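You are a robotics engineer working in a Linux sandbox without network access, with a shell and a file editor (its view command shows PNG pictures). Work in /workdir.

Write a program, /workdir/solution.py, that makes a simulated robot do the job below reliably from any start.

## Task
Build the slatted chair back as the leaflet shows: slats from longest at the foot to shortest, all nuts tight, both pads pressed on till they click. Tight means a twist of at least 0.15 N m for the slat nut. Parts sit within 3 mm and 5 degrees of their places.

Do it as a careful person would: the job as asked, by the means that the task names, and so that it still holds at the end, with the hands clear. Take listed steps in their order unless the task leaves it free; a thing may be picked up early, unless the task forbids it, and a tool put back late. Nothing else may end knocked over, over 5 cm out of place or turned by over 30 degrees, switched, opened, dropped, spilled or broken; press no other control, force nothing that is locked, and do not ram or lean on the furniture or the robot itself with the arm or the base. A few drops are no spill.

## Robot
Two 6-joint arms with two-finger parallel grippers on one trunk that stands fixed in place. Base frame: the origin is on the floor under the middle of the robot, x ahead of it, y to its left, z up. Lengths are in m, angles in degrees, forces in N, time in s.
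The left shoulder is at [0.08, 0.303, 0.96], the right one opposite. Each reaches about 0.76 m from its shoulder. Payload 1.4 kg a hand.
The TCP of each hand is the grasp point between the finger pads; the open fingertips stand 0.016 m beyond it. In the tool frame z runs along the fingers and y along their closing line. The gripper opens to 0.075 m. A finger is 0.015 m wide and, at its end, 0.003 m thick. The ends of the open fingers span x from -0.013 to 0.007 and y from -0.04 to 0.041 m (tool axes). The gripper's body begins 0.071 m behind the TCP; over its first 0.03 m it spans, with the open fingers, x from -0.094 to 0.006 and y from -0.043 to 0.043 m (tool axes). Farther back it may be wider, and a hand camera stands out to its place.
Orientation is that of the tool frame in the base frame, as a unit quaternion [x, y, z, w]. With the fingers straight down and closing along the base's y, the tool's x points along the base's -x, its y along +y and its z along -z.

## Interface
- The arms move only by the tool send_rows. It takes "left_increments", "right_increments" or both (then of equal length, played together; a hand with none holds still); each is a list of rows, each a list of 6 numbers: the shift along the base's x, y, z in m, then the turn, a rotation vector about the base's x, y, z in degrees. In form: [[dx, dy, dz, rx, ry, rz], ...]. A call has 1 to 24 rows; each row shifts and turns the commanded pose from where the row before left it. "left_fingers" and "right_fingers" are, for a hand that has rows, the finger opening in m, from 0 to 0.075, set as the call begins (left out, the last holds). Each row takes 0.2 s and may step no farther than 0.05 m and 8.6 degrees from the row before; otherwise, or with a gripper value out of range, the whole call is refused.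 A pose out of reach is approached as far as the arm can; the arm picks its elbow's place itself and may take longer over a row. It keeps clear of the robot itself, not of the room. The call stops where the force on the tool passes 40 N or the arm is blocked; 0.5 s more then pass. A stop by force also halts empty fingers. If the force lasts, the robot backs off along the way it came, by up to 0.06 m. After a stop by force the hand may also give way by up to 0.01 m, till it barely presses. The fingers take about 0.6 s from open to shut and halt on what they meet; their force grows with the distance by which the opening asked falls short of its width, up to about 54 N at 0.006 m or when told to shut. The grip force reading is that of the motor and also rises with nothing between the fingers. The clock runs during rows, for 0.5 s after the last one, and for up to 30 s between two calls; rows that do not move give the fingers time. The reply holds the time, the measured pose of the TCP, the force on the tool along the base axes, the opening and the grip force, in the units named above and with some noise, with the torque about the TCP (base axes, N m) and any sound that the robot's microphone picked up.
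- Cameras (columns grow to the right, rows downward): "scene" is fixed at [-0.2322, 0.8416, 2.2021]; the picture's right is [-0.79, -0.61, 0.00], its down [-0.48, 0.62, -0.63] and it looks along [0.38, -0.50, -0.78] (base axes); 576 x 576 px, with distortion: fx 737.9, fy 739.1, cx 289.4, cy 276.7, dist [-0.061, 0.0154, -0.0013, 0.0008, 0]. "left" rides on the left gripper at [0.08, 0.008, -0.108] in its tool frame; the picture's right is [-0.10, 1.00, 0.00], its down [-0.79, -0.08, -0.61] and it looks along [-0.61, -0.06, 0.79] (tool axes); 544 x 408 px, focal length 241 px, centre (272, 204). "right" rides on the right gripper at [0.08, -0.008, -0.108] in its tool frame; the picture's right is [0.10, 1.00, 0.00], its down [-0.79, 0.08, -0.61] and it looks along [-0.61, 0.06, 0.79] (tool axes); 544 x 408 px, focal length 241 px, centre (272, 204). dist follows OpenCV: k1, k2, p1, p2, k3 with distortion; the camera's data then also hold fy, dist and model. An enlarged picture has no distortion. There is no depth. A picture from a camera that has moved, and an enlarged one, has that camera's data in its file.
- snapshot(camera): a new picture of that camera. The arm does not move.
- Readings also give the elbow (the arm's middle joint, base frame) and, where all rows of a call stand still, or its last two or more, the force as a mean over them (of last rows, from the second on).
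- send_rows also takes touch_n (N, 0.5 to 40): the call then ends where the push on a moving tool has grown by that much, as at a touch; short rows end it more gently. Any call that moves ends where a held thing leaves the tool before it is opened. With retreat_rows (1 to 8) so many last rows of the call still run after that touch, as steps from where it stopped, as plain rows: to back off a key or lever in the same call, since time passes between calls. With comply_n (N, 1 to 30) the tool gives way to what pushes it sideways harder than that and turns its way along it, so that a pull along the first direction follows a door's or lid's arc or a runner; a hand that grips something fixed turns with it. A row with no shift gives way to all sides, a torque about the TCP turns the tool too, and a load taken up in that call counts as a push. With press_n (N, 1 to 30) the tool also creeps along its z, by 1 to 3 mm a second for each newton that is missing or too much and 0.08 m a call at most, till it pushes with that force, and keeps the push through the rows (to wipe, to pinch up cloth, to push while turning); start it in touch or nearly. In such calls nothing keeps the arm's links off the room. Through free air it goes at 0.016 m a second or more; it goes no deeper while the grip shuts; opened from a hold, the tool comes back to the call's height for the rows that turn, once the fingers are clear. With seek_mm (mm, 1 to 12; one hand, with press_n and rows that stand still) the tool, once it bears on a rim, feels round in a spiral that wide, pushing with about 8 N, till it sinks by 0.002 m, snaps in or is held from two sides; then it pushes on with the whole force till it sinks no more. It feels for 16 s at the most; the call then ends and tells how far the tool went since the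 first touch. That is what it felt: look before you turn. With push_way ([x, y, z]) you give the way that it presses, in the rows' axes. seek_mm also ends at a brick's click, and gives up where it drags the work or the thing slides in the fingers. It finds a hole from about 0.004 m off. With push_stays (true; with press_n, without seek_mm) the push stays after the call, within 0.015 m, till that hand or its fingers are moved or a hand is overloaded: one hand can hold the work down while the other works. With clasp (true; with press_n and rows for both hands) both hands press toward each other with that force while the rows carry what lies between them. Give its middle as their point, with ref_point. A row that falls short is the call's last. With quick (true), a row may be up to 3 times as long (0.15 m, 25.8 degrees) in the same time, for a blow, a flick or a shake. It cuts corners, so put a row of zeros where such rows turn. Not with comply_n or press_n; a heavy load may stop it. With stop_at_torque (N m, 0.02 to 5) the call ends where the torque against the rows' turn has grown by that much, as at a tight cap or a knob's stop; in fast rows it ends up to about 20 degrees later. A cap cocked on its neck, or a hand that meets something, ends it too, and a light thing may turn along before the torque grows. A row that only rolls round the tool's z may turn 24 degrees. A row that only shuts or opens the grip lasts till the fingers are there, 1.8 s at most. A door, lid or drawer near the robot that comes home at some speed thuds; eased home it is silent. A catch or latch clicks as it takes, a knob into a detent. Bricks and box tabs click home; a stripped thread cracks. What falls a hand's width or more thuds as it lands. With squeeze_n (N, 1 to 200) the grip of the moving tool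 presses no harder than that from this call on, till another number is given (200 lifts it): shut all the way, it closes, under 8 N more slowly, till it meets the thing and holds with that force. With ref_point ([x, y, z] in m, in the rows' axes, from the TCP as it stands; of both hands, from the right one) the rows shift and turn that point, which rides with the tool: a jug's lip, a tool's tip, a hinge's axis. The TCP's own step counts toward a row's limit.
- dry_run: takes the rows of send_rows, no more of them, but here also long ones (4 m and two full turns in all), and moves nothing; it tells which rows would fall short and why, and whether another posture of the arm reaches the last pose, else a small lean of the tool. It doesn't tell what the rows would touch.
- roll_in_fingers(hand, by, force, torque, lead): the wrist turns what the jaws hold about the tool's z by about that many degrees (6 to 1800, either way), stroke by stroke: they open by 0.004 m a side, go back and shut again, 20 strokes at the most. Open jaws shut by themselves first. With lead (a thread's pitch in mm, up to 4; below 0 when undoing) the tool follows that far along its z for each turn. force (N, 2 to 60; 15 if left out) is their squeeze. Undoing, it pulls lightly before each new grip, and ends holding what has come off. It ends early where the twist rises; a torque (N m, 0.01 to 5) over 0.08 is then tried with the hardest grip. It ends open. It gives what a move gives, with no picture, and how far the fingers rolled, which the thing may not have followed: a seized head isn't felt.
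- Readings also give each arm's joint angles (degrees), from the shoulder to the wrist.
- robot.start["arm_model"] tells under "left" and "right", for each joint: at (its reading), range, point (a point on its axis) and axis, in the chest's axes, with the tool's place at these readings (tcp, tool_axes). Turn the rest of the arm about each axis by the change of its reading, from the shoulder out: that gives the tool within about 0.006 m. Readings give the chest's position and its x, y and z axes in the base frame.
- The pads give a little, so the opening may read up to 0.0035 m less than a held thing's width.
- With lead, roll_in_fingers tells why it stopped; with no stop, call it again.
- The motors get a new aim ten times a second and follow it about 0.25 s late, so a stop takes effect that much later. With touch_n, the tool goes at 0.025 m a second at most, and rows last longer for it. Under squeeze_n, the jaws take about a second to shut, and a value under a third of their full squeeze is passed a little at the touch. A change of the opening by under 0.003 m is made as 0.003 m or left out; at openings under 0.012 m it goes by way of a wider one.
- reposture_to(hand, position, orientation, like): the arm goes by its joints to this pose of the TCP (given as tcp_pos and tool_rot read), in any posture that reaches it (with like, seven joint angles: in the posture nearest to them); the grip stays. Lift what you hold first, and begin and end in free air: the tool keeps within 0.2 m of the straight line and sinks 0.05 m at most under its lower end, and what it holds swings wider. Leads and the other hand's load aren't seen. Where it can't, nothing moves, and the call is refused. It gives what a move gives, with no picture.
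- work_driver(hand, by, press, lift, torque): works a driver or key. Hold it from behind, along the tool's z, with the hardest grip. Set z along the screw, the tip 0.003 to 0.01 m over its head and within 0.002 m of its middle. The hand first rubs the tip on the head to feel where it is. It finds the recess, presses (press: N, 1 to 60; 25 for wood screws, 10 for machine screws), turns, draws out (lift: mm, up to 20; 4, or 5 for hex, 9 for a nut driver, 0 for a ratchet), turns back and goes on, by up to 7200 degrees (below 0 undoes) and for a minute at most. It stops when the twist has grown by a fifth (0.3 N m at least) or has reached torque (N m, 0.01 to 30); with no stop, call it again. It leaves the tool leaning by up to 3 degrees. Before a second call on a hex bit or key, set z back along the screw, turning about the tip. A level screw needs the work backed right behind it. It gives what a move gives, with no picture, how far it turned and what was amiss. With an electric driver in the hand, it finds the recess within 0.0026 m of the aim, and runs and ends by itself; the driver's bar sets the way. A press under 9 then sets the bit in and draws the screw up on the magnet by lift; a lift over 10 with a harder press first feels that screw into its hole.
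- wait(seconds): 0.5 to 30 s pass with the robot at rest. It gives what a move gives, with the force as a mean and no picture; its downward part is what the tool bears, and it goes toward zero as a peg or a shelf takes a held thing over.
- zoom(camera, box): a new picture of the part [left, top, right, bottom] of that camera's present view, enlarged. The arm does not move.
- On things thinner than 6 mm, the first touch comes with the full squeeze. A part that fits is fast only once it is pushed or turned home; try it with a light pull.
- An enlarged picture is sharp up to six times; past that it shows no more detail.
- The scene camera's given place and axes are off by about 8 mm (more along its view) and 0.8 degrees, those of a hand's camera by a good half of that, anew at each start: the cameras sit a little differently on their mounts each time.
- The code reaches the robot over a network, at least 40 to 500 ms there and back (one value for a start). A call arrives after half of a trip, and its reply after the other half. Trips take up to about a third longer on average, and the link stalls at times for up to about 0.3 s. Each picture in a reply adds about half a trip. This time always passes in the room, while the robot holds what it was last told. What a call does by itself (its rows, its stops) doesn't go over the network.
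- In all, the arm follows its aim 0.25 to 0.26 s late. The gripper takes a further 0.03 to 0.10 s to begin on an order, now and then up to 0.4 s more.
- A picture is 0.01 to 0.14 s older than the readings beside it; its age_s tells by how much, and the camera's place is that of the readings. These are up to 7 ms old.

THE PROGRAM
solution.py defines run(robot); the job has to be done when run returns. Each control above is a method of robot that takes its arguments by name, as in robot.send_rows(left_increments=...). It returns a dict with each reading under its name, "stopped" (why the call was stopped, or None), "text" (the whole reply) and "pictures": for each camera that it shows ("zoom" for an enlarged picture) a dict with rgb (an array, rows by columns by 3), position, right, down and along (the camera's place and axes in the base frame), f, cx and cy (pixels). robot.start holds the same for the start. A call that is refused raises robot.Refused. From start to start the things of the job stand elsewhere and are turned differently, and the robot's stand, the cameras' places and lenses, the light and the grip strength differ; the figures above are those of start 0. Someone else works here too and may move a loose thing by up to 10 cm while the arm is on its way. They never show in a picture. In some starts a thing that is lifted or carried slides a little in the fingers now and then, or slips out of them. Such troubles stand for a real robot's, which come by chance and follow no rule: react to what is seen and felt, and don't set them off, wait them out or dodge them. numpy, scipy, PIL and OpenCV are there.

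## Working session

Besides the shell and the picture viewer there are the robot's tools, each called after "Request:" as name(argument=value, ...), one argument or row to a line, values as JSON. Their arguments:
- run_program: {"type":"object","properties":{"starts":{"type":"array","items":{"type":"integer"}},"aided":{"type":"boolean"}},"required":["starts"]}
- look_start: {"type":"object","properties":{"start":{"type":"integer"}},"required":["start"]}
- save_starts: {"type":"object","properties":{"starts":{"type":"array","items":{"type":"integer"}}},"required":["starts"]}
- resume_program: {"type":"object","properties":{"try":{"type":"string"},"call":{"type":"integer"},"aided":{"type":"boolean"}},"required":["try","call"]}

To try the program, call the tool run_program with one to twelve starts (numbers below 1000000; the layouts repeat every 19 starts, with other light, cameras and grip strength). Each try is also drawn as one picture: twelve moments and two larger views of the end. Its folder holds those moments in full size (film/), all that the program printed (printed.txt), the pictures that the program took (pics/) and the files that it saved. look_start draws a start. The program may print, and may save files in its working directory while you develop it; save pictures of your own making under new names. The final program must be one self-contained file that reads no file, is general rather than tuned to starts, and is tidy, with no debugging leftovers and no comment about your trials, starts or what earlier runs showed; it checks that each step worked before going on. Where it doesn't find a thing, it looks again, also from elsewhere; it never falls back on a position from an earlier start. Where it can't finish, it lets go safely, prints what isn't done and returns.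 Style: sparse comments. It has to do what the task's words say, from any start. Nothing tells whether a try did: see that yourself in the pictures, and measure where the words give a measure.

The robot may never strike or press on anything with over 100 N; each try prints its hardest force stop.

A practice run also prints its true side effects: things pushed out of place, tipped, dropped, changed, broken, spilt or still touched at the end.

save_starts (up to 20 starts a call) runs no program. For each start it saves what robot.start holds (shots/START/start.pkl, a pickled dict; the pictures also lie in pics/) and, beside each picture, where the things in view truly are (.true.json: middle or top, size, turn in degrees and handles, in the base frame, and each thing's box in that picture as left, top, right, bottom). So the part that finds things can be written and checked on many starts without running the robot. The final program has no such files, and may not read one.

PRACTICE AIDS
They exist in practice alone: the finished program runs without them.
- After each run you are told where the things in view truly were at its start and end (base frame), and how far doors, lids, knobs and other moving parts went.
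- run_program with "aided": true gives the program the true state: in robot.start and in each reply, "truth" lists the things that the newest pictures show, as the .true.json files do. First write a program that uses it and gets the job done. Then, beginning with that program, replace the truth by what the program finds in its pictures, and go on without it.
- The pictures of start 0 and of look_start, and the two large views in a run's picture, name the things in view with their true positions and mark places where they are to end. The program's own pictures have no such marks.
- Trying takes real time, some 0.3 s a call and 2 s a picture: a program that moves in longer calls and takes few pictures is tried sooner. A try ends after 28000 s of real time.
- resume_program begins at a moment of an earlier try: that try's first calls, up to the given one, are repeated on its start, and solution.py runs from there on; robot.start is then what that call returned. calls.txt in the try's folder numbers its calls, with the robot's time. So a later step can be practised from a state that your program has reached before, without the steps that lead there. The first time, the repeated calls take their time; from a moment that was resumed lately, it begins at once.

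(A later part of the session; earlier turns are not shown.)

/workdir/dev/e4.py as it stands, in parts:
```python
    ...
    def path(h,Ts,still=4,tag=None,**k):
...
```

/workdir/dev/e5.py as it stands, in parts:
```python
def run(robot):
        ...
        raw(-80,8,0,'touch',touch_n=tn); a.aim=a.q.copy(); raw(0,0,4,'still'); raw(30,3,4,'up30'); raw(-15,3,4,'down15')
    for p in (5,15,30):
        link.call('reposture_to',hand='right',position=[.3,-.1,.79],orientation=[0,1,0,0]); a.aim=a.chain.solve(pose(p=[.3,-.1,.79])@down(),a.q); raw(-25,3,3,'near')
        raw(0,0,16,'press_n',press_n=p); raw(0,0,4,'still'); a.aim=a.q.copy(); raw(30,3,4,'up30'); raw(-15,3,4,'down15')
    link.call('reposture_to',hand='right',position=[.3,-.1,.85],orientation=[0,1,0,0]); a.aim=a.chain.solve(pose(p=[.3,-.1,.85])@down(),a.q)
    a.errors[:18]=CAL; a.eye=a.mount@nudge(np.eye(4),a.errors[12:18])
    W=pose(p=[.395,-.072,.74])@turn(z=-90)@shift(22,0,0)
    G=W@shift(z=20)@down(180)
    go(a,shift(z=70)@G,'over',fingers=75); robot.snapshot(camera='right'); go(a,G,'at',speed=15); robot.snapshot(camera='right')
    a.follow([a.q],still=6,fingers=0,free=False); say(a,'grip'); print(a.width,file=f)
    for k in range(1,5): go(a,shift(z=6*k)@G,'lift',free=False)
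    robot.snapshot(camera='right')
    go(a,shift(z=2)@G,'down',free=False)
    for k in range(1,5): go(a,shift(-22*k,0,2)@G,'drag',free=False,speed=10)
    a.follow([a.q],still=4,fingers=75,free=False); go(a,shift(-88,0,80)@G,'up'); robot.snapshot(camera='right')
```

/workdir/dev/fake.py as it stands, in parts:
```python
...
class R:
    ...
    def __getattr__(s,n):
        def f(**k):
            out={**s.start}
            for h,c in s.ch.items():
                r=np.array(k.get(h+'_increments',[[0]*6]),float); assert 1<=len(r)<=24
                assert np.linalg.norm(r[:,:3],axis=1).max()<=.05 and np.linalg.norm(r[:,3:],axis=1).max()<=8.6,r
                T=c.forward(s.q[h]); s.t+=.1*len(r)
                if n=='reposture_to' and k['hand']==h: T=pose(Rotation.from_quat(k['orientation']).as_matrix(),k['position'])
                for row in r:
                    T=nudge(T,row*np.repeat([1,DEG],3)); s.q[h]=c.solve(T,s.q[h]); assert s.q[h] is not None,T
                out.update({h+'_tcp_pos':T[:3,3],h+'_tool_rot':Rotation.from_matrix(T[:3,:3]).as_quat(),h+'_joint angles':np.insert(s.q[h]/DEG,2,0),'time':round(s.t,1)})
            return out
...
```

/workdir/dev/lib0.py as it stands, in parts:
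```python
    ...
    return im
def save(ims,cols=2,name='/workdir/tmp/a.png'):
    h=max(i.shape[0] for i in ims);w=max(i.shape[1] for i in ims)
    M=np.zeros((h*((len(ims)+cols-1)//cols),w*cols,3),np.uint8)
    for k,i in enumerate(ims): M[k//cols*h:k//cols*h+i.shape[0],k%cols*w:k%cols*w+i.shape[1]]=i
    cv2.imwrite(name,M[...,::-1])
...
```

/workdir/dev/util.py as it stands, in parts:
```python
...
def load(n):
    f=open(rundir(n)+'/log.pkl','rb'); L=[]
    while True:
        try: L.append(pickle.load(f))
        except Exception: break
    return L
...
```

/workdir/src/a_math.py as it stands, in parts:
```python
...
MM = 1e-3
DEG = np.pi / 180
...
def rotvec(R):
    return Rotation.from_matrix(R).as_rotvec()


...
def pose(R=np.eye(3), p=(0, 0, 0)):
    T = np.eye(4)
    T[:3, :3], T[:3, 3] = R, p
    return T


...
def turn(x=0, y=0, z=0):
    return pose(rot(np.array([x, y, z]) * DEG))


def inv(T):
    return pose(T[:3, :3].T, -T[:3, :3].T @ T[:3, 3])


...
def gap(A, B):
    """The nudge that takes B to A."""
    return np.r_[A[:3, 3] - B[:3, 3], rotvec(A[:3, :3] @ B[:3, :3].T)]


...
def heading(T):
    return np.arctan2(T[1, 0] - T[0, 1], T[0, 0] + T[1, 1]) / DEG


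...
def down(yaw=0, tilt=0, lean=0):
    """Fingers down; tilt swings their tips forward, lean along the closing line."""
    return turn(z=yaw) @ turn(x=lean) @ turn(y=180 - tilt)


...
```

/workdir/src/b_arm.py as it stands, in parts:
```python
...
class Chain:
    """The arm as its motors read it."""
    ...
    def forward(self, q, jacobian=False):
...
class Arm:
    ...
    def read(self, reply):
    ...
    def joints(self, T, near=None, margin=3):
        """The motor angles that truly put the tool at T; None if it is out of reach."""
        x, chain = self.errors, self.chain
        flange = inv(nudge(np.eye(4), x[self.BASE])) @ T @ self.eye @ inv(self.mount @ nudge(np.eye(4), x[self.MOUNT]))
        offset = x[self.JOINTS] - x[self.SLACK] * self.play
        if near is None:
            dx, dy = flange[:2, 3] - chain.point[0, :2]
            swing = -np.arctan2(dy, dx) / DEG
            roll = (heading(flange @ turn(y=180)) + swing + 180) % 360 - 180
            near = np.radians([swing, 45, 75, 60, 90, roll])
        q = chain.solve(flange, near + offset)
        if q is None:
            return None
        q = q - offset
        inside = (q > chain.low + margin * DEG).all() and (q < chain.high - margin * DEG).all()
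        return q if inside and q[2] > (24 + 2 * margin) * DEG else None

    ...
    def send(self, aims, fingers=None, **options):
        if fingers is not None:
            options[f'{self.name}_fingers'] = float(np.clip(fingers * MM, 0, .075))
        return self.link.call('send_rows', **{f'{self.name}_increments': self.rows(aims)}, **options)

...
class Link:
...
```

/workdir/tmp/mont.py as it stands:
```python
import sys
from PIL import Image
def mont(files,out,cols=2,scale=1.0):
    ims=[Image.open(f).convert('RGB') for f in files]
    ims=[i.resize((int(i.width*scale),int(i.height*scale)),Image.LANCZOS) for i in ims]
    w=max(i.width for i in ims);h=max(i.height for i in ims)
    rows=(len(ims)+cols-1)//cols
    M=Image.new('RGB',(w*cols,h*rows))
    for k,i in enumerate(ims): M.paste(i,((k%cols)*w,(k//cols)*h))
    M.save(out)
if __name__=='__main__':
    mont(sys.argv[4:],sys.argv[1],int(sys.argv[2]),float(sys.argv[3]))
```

```bash
cd /workdir
cat > tmp/reach.py <<'EOF'
import pickle
exec(open('src/a_math.py').read()+open('src/b_arm.py').read())
class Rb: start=pickle.load(open('shots/12/start.pkl','rb'))
link=Link(Rb); L,R=link.arms
lay=[(.431,-.107),(.325,0),(.466,.069),(.466,-.072),(.36,.034),(.501,.034),(.358,.11),(.466,0),(.431,-.037),(.395,-.072),(.395,0),(.428,.103)]
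def mintilt(a,p,yaw,zs):
    for t in (0,5,10,15,20,25,30,35):
        if all(a.joints(pose(p=[*p,z])@down(yaw,t)) is not None for z in zs): return t
    return '-'
for x0,y0 in lay:
    X=max(x0-.10,.30); Y=y0
    s=[[mintilt(a,(X-o,Y+.0885-.08*k),0,(.777,.82)) for o in(0,.025)] for a in(L,R) for k in range(4)]
    nut=[[a.name[0] for a in(L,R) if all(a.joints(pose(p=[X,Y+.0885-.08*k,z])@down(yw)) is not None for z in(.79,.825) for yw in np.array([-40,0,40])+np.degrees(np.arctan2(Y+.0885-.08*k-.3*a.side,X-.06)))] for k in range(4)]
    key=[[mintilt(a,(X+d,Y+.0885),0,(.8,.84)) for d in(-.075,.075)] for a in(L,R)]
    print((x0,y0),round(X,3),'slat L',s[:4],'R',s[4:],'foot R',[mintilt(R,(X-o,Y+.16),0,(.765,.8)) for o in(0,.025)],'nut',[''.join(n) for n in nut],'key',key)
for lean in(0,5,10,15):
  for yaw in(90,110):
    print(lean,yaw,[max(r for r in np.arange(.45,.65,.002) if R.joints(pose(p=[.06+r,-.3,z])@down(yaw,0,-lean)) is not None or r==.45).round(3) for z in(.77,.8,.83)],[max(r for r in np.arange(.45,.65,.002) if R.joints(pose(p=[.06+r,-.3,z])@down(yaw,0,lean)) is not None or r==.45).round(3) for z in(.77,.8,.83)])
for t in(0,10,20,30): print(t,[max(r for r in np.arange(.40,.65,.002) if R.joints(pose(p=[.06+r,-.3,z])@down(0,t)) is not None or r==.40).round(3) for z in(.77,.8,.83,.86,.9)])
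EOF
time python3 tmp/reach.py
```

```text
(0.431, -0.107) 0.331 slat L [[0, 0], [0, 0], [25, 20], ['-', '-']] R [[0, 0], [0, 0], [0, 0], [0, 0]] foot R [0, 0] nut ['lr', 'r', 'r', 'r'] key [[0, 0], [0, 0]]
(0.325, 0) 0.3 slat L [[0, 0], [0, 0], [0, 0], [10, 0]] R [[0, 0], [0, 0], [0, 0], [0, 0]] foot R [10, 5] nut ['l', 'l', 'lr', 'r'] key [[0, 0], [0, 5]]
(0.466, 0.069) 0.366 slat L [[0, 0], [0, 0], [0, 0], [0, 0]] R [[25, 20], [0, 0], [0, 0], [0, 0]] foot R ['-', '-'] nut ['l', 'l', 'lr', 'r'] key [[0, 0], [10, '-']]
(0.466, -0.072) 0.366 slat L [[0, 0], [0, 0], [20, 15], ['-', '-']] R [[0, 0], [0, 0], [0, 0], [0, 0]] foot R [0, 0] nut ['lr', 'lr', 'r', 'r'] key [[0, 0], [0, 5]]
(0.36, 0.034) 0.3 slat L [[0, 0], [0, 0], [0, 0], [0, 0]] R [[0, 0], [0, 0], [0, 0], [0, 0]] foot R [25, 20] nut ['l', 'l', 'lr', 'r'] key [[0, 0], [0, 15]]
(0.501, 0.034) 0.401 slat L [[0, 0], [0, 0], [0, 0], [20, 15]] R [[20, 15], [0, 0], [0, 0], [0, 0]] foot R ['-', '-'] nut ['l', 'l', 'r', 'r'] key [[0, 0], [5, '-']]
(0.358, 0.11) 0.3 slat L [[0, 0], [0, 0], [0, 0], [0, 0]] R [[30, 25], [0, 0], [0, 0], [0, 0]] foot R ['-', '-'] nut ['l', 'l', 'l', 'lr'] key [[0, 0], [20, '-']]
(0.466, 0) 0.366 slat L [[0, 0], [0, 0], [0, 0], [25, 20]] R [[5, 0], [0, 0], [0, 0], [0, 0]] foot R [25, 20] nut ['l', 'lr', 'r', 'r'] key [[0, 0], [0, 20]]
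(0.431, -0.037) 0.331 slat L [[0, 0], [0, 0], [0, 0], [30, 25]] R [[0, 0], [0, 0], [0, 0], [0, 0]] foot R [5, 0] nut ['l', 'lr', 'r', 'r'] key [[0, 0], [0, 5]]
(0.395, -0.072) 0.3 slat L [[0, 0], [0, 0], [5, 0], ['-', '-']] R [[0, 0], [0, 0], [0, 0], [0, 0]] foot R [0, 0] nut ['l', 'lr', 'r', 'r'] key [[0, 0], [0, 0]]
(0.395, 0) 0.3 slat L [[0, 0], [0, 0], [0, 0], [10, 0]] R [[0, 0], [0, 0], [0, 0], [0, 0]] foot R [10, 5] nut ['l', 'l', 'lr', 'r'] key [[0, 0], [0, 5]]
(0.428, 0.103) 0.328 slat L [[0, 0], [0, 0], [0, 0], [0, 0]] R [[35, 30], [0, 0], [0, 0], [0, 0]] foot R ['-', '-'] nut ['l', 'l', 'l', 'lr'] key [[0, 0], [20, '-']]
0 90 [np.float64(0.45), np.float64(0.45), np.float64(0.45)] [np.float64(0.45), np.float64(0.45), np.float64(0.45)]
0 110 [np.float64(0.45), np.float64(0.45), np.float64(0.45)] [np.float64(0.45), np.float64(0.45), np.float64(0.45)]
5 90 [np.float64(0.45), np.float64(0.45), np.float64(0.45)] [np.float64(0.45), np.float64(0.45), np.float64(0.45)]
5 110 [np.float64(0.45), np.float64(0.45), np.float64(0.45)] [np.float64(0.45), np.float64(0.45), np.float64(0.45)]
10 90 [np.float64(0.45), np.float64(0.45), np.float64(0.45)] [np.float64(0.45), np.float64(0.45), np.float64(0.45)]
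10 110 [np.float64(0.45), np.float64(0.45), np.float64(0.45)] [np.float64(0.45), np.float64(0.45), np.float64(0.45)]
15 90 [np.float64(0.45), np.float64(0.45), np.float64(0.45)] [np.float64(0.45), np.float64(0.45), np.float64(0.45)]
15 110 [np.float64(0.45), np.float64(0.45), np.float64(0.45)] [np.float64(0.45), np.float64(0.45), np.float64(0.45)]
0 [np.float64(0.484), np.float64(0.48), np.float64(0.474), np.float64(0.466), np.float64(0.446)]
10 [np.float64(0.526), np.float64(0.522), np.float64(0.516), np.float64(0.508), np.float64(0.494)]
20 [np.float64(0.568), np.float64(0.564), np.float64(0.558), np.float64(0.552), np.float64(0.538)]
30 [np.float64(0.61), np.float64(0.608), np.float64(0.602), np.float64(0.596), np.float64(0.582)]
real	0m22.805s
user	0m22.838s
sys	0m0.047s
```

```bash
cd /workdir; python3 - <<'EOF'
s=open('src/b_arm.py').read()
s=s.replace('''            swing = -np.arctan2(dy, dx) / DEG
            roll = (heading(flange @ turn(y=180)) + swing + 180) % 360 - 180
            near = np.radians([swing, 45, 75, 60, 90, roll])
''','''            swing = np.arctan2(dy, dx) / DEG
            roll = (heading(flange @ turn(y=180)) - swing + 180) % 360 - 180
            near = np.radians([-swing * self.side, 45, 75, 60, 90, roll * self.side])
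''')
open('src/b_arm.py','w').write(s)
EOF
time python3 tmp/reach.py | sed 's/np.float64//g'
```

```text
(0.431, -0.107) 0.331 slat L [[0, 0], [0, 0], [25, 20], ['-', '-']] R [[0, 0], [0, 0], [0, 0], [0, 0]] foot R [0, 0] nut ['lr', 'r', 'r', 'r'] key [[0, 0], [0, 0]]
(0.325, 0) 0.3 slat L [[0, 0], [0, 0], [0, 0], [10, 0]] R [[0, 0], [0, 0], [0, 0], [0, 0]] foot R [10, 5] nut ['lr', 'lr', 'lr', 'r'] key [[0, 0], [0, 5]]
(0.466, 0.069) 0.366 slat L [[0, 0], [0, 0], [0, 0], [0, 0]] R [[25, 20], [0, 0], [0, 0], [0, 0]] foot R ['-', '-'] nut ['l', 'l', 'lr', 'r'] key [[0, 0], [10, '-']]
(0.466, -0.072) 0.366 slat L [[0, 0], [0, 0], [20, 15], ['-', '-']] R [[0, 0], [0, 0], [0, 0], [0, 0]] foot R [0, 0] nut ['lr', 'lr', 'r', 'r'] key [[0, 0], [0, 5]]
(0.36, 0.034) 0.3 slat L [[0, 0], [0, 0], [0, 0], [0, 0]] R [[0, 0], [0, 0], [0, 0], [0, 0]] foot R [25, 20] nut ['l', 'lr', 'lr', 'r'] key [[0, 0], [0, 15]]
(0.501, 0.034) 0.401 slat L [[0, 0], [0, 0], [0, 0], [20, 15]] R [[20, 15], [0, 0], [0, 0], [0, 0]] foot R ['-', '-'] nut ['l', 'l', 'r', 'r'] key [[0, 0], [5, '-']]
(0.358, 0.11) 0.3 slat L [[0, 0], [0, 0], [0, 0], [0, 0]] R [[30, 25], [0, 0], [0, 0], [0, 0]] foot R ['-', '-'] nut ['l', 'l', 'lr', 'lr'] key [[0, 0], [20, '-']]
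(0.466, 0) 0.366 slat L [[0, 0], [0, 0], [0, 0], [25, 20]] R [[5, 0], [0, 0], [0, 0], [0, 0]] foot R [25, 20] nut ['l', 'lr', 'r', 'r'] key [[0, 0], [0, 20]]
(0.431, -0.037) 0.331 slat L [[0, 0], [0, 0], [0, 0], [30, 25]] R [[0, 0], [0, 0], [0, 0], [0, 0]] foot R [5, 0] nut ['lr', 'lr', 'r', 'r'] key [[0, 0], [0, 5]]
(0.395, -0.072) 0.3 slat L [[0, 0], [0, 0], [5, 0], ['-', '-']] R [[0, 0], [0, 0], [0, 0], [0, 0]] foot R [0, 0] nut ['lr', 'lr', 'r', 'r'] key [[0, 0], [0, 0]]
(0.395, 0) 0.3 slat L [[0, 0], [0, 0], [0, 0], [10, 0]] R [[0, 0], [0, 0], [0, 0], [0, 0]] foot R [10, 5] nut ['lr', 'lr', 'lr', 'r'] key [[0, 0], [0, 5]]
(0.428, 0.103) 0.328 slat L [[0, 0], [0, 0], [0, 0], [0, 0]] R [[35, 30], [0, 0], [0, 0], [0, 0]] foot R ['-', '-'] nut ['l', 'l', 'lr', 'lr'] key [[0, 0], [20, '-']]
0 90 [(0.526), (0.522), (0.516)] [(0.526), (0.522), (0.516)]
0 110 [(0.54), (0.538), (0.532)] [(0.54), (0.538), (0.532)]
5 90 [(0.546), (0.542), (0.538)] [(0.504), (0.5), (0.494)]
5 110 [(0.562), (0.558), (0.552)] [(0.52), (0.516), (0.512)]
10 90 [(0.568), (0.564), (0.558)] [(0.484), (0.478), (0.466)]
10 110 [(0.582), (0.578), (0.572)] [(0.5), (0.496), (0.484)]
15 90 [(0.588), (0.586), (0.58)] [(0.46), (0.45), (0.45)]
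15 110 [(0.602), (0.598), (0.592)] [(0.478), (0.468), (0.454)]
0 [(0.484), (0.48), (0.474), (0.466), (0.446)]
10 [(0.526), (0.522), (0.516), (0.508), (0.494)]
20 [(0.568), (0.564), (0.558), (0.552), (0.538)]
30 [(0.61), (0.608), (0.602), (0.596), (0.582)]
real	0m23.472s
user	0m23.096s
sys	0m0.075s
```

```bash
cd /workdir; cat > tmp/col.py <<'EOF'
import pickle,glob,cv2,numpy as np
import matplotlib; matplotlib.use('Agg'); import matplotlib.pyplot as plt
fig,ax=plt.subplots(4,6,figsize=(18,11))
fs=[f'shots/{k}/pics/000_{h}.png' for k in range(12) for h in('left','right')]
for a,f in zip(ax.ravel(),fs):
    im=cv2.GaussianBlur(cv2.imread(f)[:280,:,::-1].astype(np.float32)+4,(0,0),1); l=np.log(im).reshape(-1,3)
    a.hist2d(l[:,2]-l[:,0],l[:,1],bins=(120,80),range=((-1.4,1.4),(2.5,5.7)),norm=matplotlib.colors.LogNorm()); a.set_title(f[6:])
plt.tight_layout(); plt.savefig('tmp/a.png',dpi=85)
EOF
python3 tmp/col.py
```

```text
Traceback (most recent call last):
  File "/workdir/tmp/col.py", line 2, in <module>
    import matplotlib; matplotlib.use('Agg'); import matplotlib.pyplot as plt
    ^^^^^^^^^^^^^^^^^
ModuleNotFoundError: No module named 'matplotlib'
```

View /workdir/tmp/a.png

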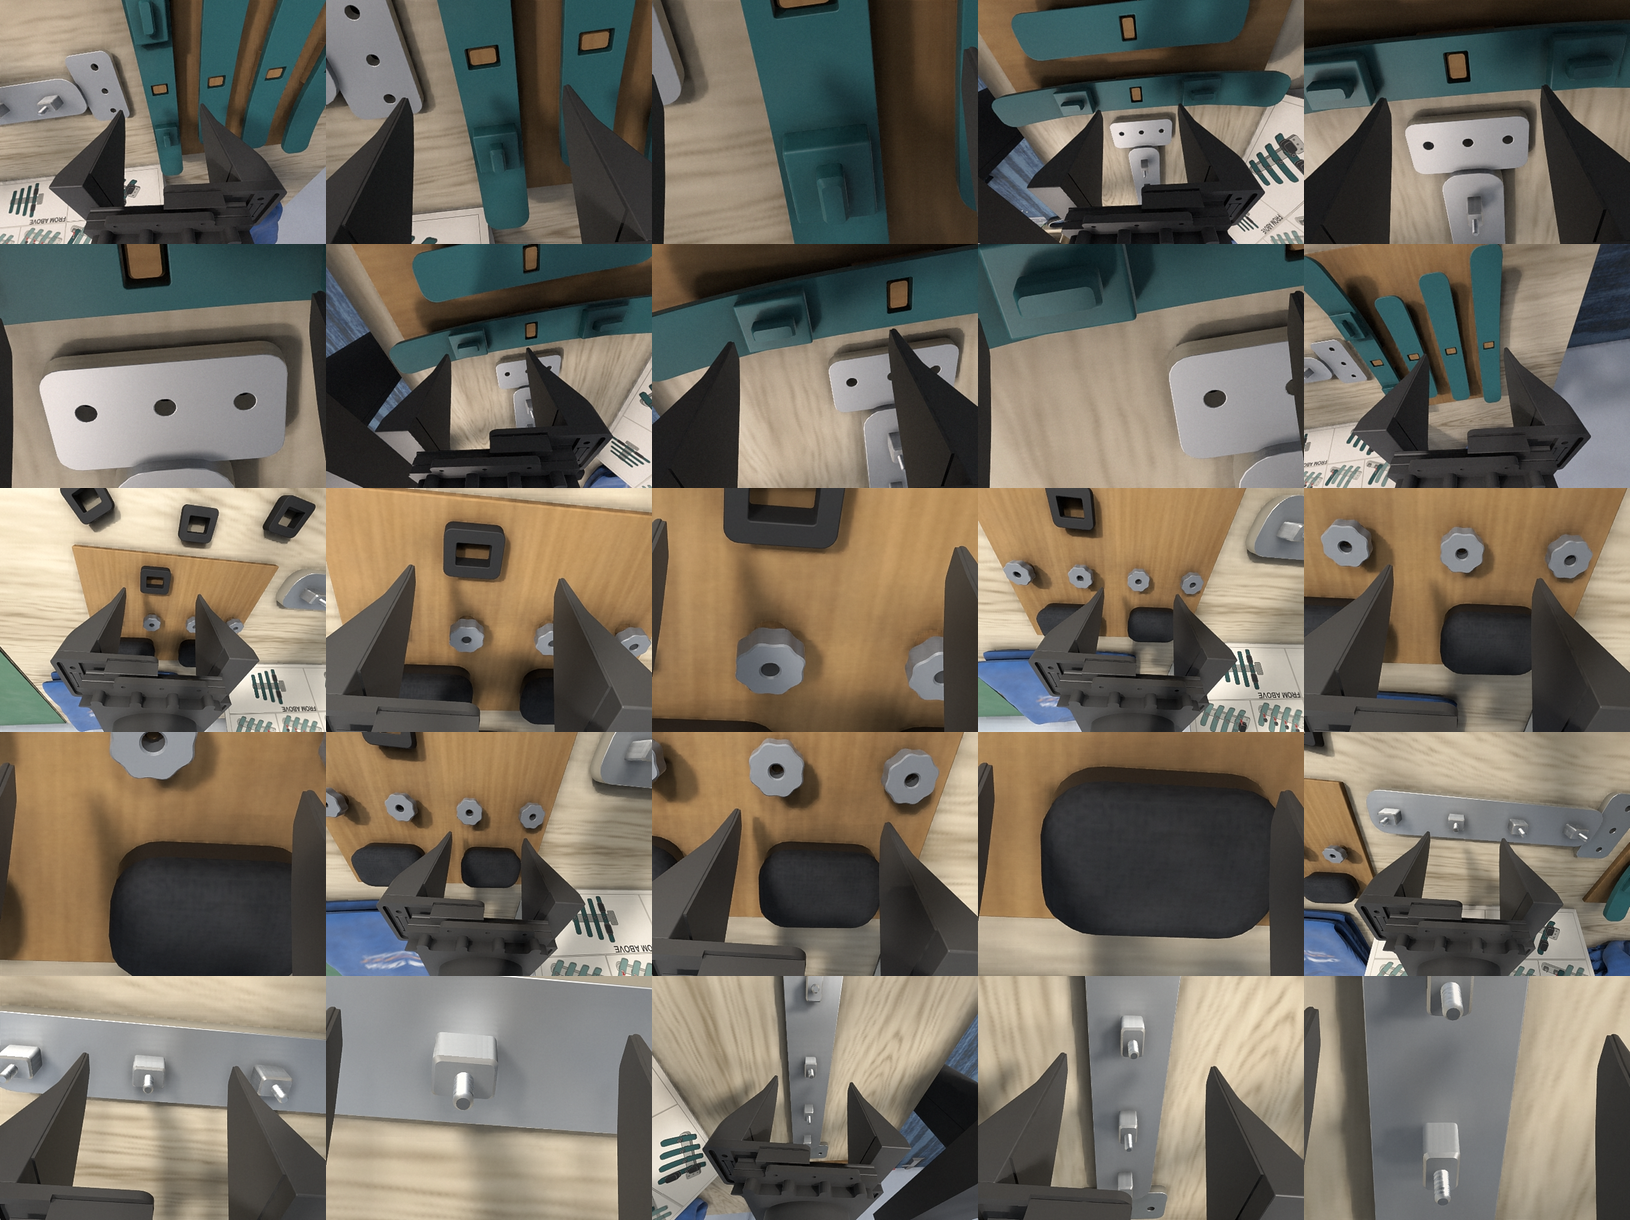

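```bash
cd /workdir; cat > tmp/col.py <<'EOF'
import pickle,glob,cv2,numpy as np
fs=[f'shots/{k}/pics/000_{h}.png' for k in range(15) for h in('left','right')]
M=np.zeros((6*170,5*290,3),np.uint8)
for n,f in enumerate(fs):
    im=cv2.GaussianBlur(cv2.imread(f)[:280].astype(np.float32)+4,(0,0),1); l=np.log(im).reshape(-1,3)
    x=np.clip(((l[:,0]-l[:,2]+1.4)*100).astype(int),0,279); y=np.clip(((5.7-l[:,1])*50).astype(int),0,159)
    C=np.zeros((160,280)); S=np.zeros((160,280,3)); np.add.at(C,(y,x),1); np.add.at(S,(y,x),im.reshape(-1,3))
    T=np.where(C[...,None]>3,S/np.maximum(C,1)[...,None],[255,200,255]); T[C>250]=(0,0,255); T[:,[40,90,140,190,240]]*=.8; T[[35,85,135]]*=.8
    M[n//5*170:n//5*170+160,n%5*290:n%5*290+280]=np.clip(T,0,255)
cv2.imwrite('tmp/a.png',M)
EOF
python3 tmp/col.py
```

```text
(no output)
```

View /workdir/tmp/a.png

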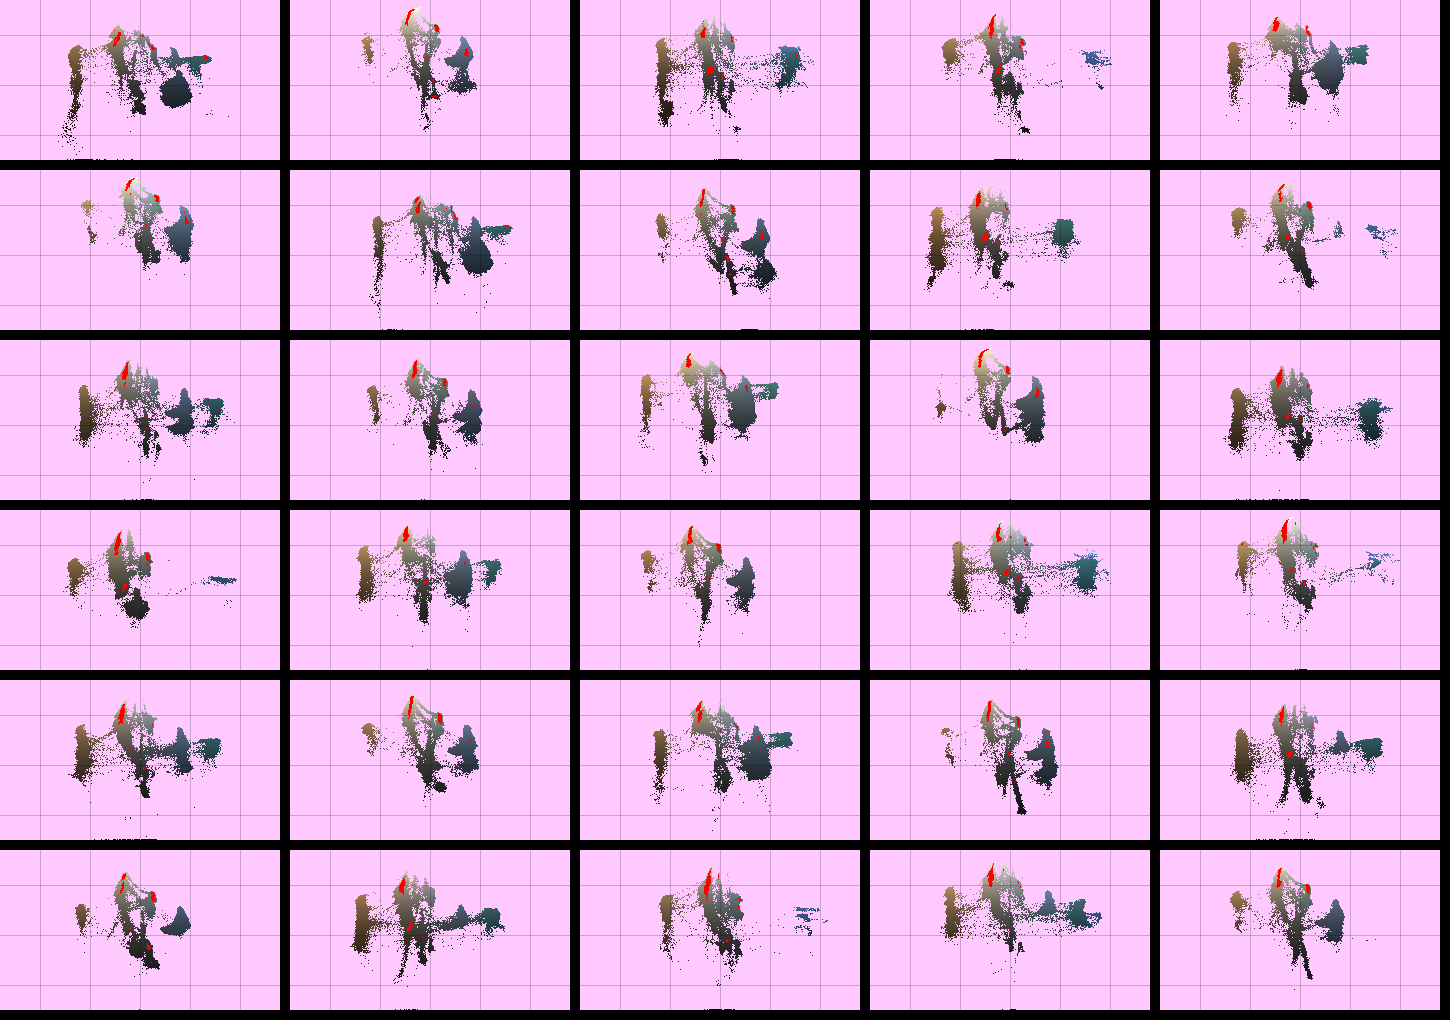

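```bash
cd /workdir; cat > tmp/r.py <<'EOF'
import pickle
exec(open('src/a_math.py').read()+open('src/b_arm.py').read())
np.set_printoptions(precision=5,suppress=True)
for k in (0,1,5,12):
    s=pickle.load(open(f'shots/{k}/start.pkl','rb'))
    for h in('left','right'):
        p=s['pictures'][h]; c=Chain(s,h)
        C=pose(Rotation.from_matrix(np.c_[p['right'],p['down'],p['along']]).as_matrix(),p['position'])
        m=inv(c.tool)@C; print(h,m[:3,3]/MM,rotvec(m[:3,:3])/DEG,p['f'])
print({a:b for a,b in p.items() if a!='rgb'})
EOF
python3 tmp/r.py; python3 tmp/mont.py tmp/a.png 3 1 runs/005_start12/pics/00[4-9]_right.png runs/005_start12/pics/01[0-9]_right.png runs/005_start12/pics/020_right.png; ls runs/005_start12/pics/ | head -20
```

```text
left [  79.78777    7.85197 -108.0627 ] [-28.44613 -31.39558  91.76961] 241.3
right [  80.28388   -8.58303 -108.01764] [-30.55407 -27.75177  81.10861] 241.3
left [  79.66694    7.55434 -107.75839] [-28.42958 -31.41948  91.7554 ] 241.3
right [  80.4772    -7.20529 -107.8622 ] [-30.56213 -27.7729   81.1062 ] 241.3
left [  80.04101    7.75765 -107.76616] [-28.35509 -31.37861  91.65176] 241.3
right [  79.08587   -8.33024 -108.03385] [-30.48574 -27.71932  80.99869] 241.3
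left [  79.63281    8.07239 -108.11121] [-28.39527 -31.31678  91.79841] 241.3
right [  80.15543   -9.06973 -108.38772] [-30.52587 -27.6882   81.12576] 241.3
{'position': array([ 0.108 , -0.537 ,  1.0676]), 'right': array([-0.0865,  0.9961, -0.0135]), 'down': array([0.7847, 0.0765, 0.6152]), 'along': array([ 0.6139,  0.0426, -0.7882]), 'f': 241.3, 'cx': 272.0, 'cy': 204.0, 'age_s': 0.034}
000_left.json
000_left.png
000_right.json
000_right.png
000_scene.json
000_scene.png
005_right.json
005_right.png
006_zoom.json
006_zoom.png
008_right.json
008_right.png
009_zoom.json
009_zoom.png
012_right.json
012_right.png
013_zoom.json
013_zoom.png
015_right.json
015_right.pngTraceback (most recent call last):
  File "/workdir/tmp/mont.py", line 12, in <module>
    mont(sys.argv[4:],sys.argv[1],int(sys.argv[2]),float(sys.argv[3]))
    ~~~~^^^^^^^^^^^^^^^^^^^^^^^^^^^^^^^^^^^^^^^^^^^^^^^^^^^^^^^^^^^^^^
  File "/workdir/tmp/mont.py", line 4, in mont
    ims=[Image.open(f).convert('RGB') for f in files]
         ~~~~~~~~~~^^^
    fp = builtins.open(filename, "rb")
FileNotFoundError: [Errno 2] No such file or directory: 'runs/005_start12/pics/020_right.png'
```

View /workdir/tmp/a.png

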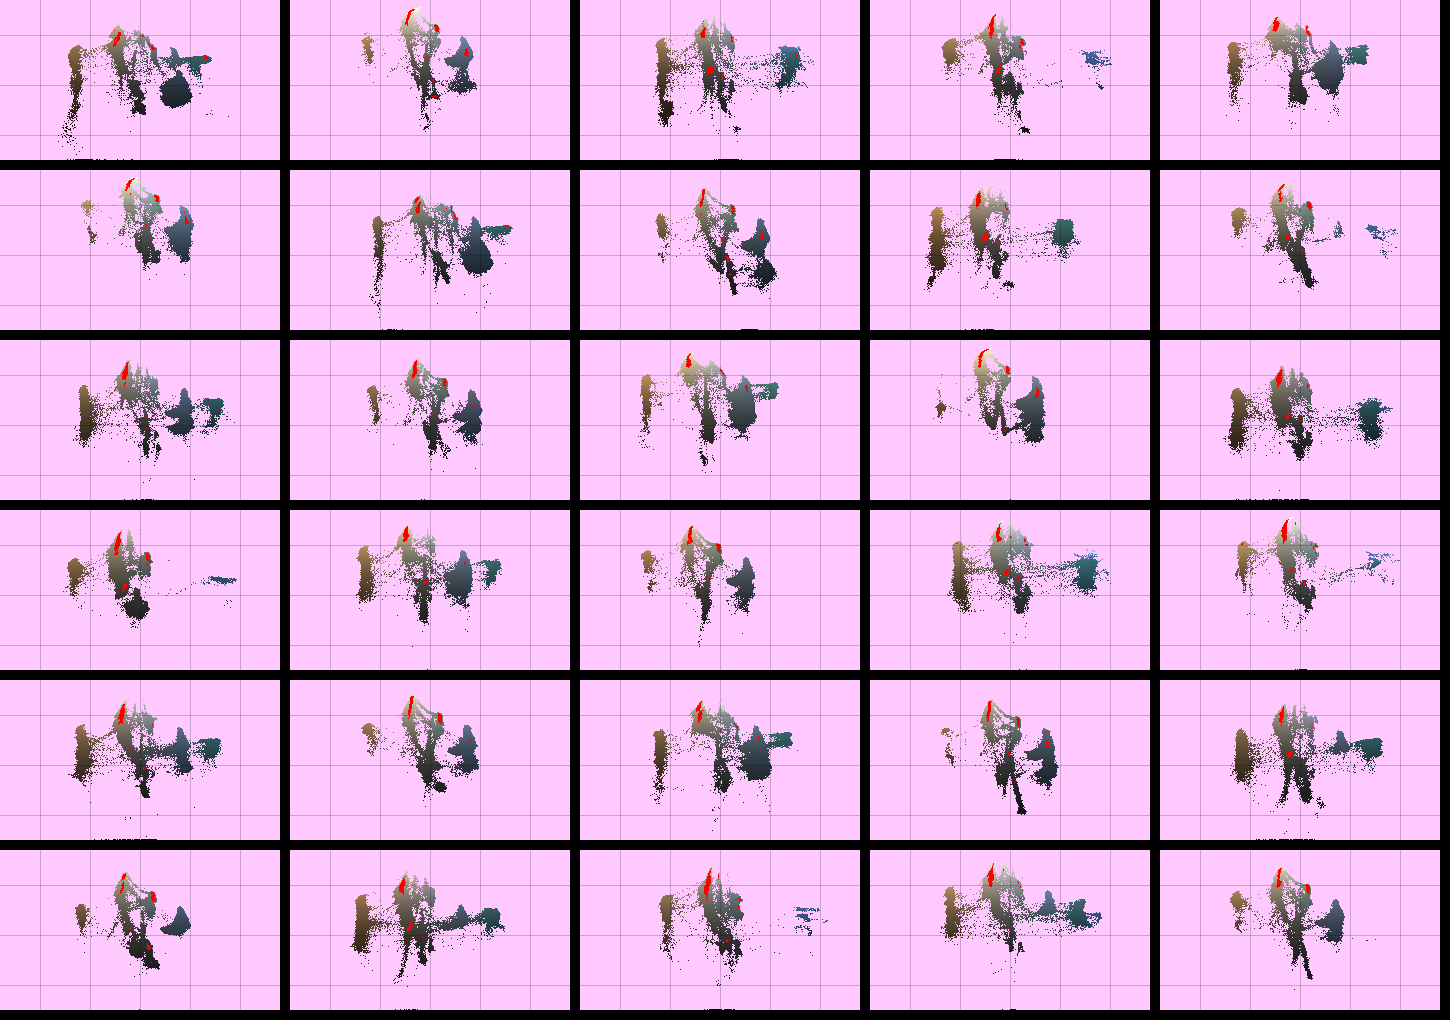

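```bash
cd /workdir; cat > tmp/r.py <<'EOF'
import pickle,sys
sys.path.insert(0,'dev'); from util import load
exec(open('src/a_math.py').read()+open('src/b_arm.py').read())
np.set_printoptions(precision=4,suppress=True)
for run in('4_0','4_12'):
  L=load(run); M={'left':[],'right':[]}; E={'left':[],'right':[]}
  for (n0,k0,r0),(n,k,r) in zip(L,L[1:]):
    if n=='snapshot' and n0=='send_rows':
        h=k['camera']; p=r['pictures'][h]
        C=pose(Rotation.from_matrix(np.c_[p['right'],p['down'],p['along']]).as_matrix(),p['position'])
        T=pose(Rotation.from_quat(r0[h+'_tool_rot']).as_matrix(),r0[h+'_tcp_pos'])
        m=inv(T)@C; M[h].append(np.r_[m[:3,3]/MM,rotvec(m[:3,:3])/DEG])
        c=Chain(L[0][2],h); E[h].append(gap(T,c.forward(np.radians(r0[h+'_joint angles'])[c.used]))/np.repeat([MM,DEG],3))
  for h in M: print(h,np.median(M[h],0),np.std(M[h],0).round(2),'|',np.mean(E[h],0).round(2),np.std(E[h],0).round(2))
EOF
python3 tmp/r.py; python3 tmp/mont.py tmp/a.png 3 1 $(ls runs/005_start12/pics/*_right.png | sed -n 2,7p)
```

```text
left [  79.8088    7.895  -107.9642  -28.4533  -31.3819   91.7847] [0.17 0.2  0.16 0.04 0.05 0.05] | [-0.07 -0.06 -0.07 -0.   -0.01 -0.01] [0.27 0.18 0.28 0.05 0.06 0.06]
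right [  80.4213   -8.1541 -108.1278  -30.5526  -27.76     81.1013] [0.4  0.46 0.18 0.05 0.06 0.05] | [ 0.03 -0.03 -0.   -0.01  0.02 -0.01] [0.19 0.24 0.24 0.06 0.05 0.06]
left [  79.8544    7.9737 -107.9212  -28.3825  -31.3938   91.7765] [0.18 0.24 0.18 0.06 0.06 0.05] | [ 0.05 -0.08  0.07 -0.01 -0.   -0.  ] [0.23 0.25 0.27 0.07 0.06 0.06]
right [  80.6621   -8.5752 -108.2767  -30.5496  -27.6893   81.1232] [0.55 0.6  0.23 0.06 0.06 0.05] | [ 0.01  0.01  0.1   0.03  0.   -0.01] [0.22 0.23 0.25 0.05 0.07 0.06]
```

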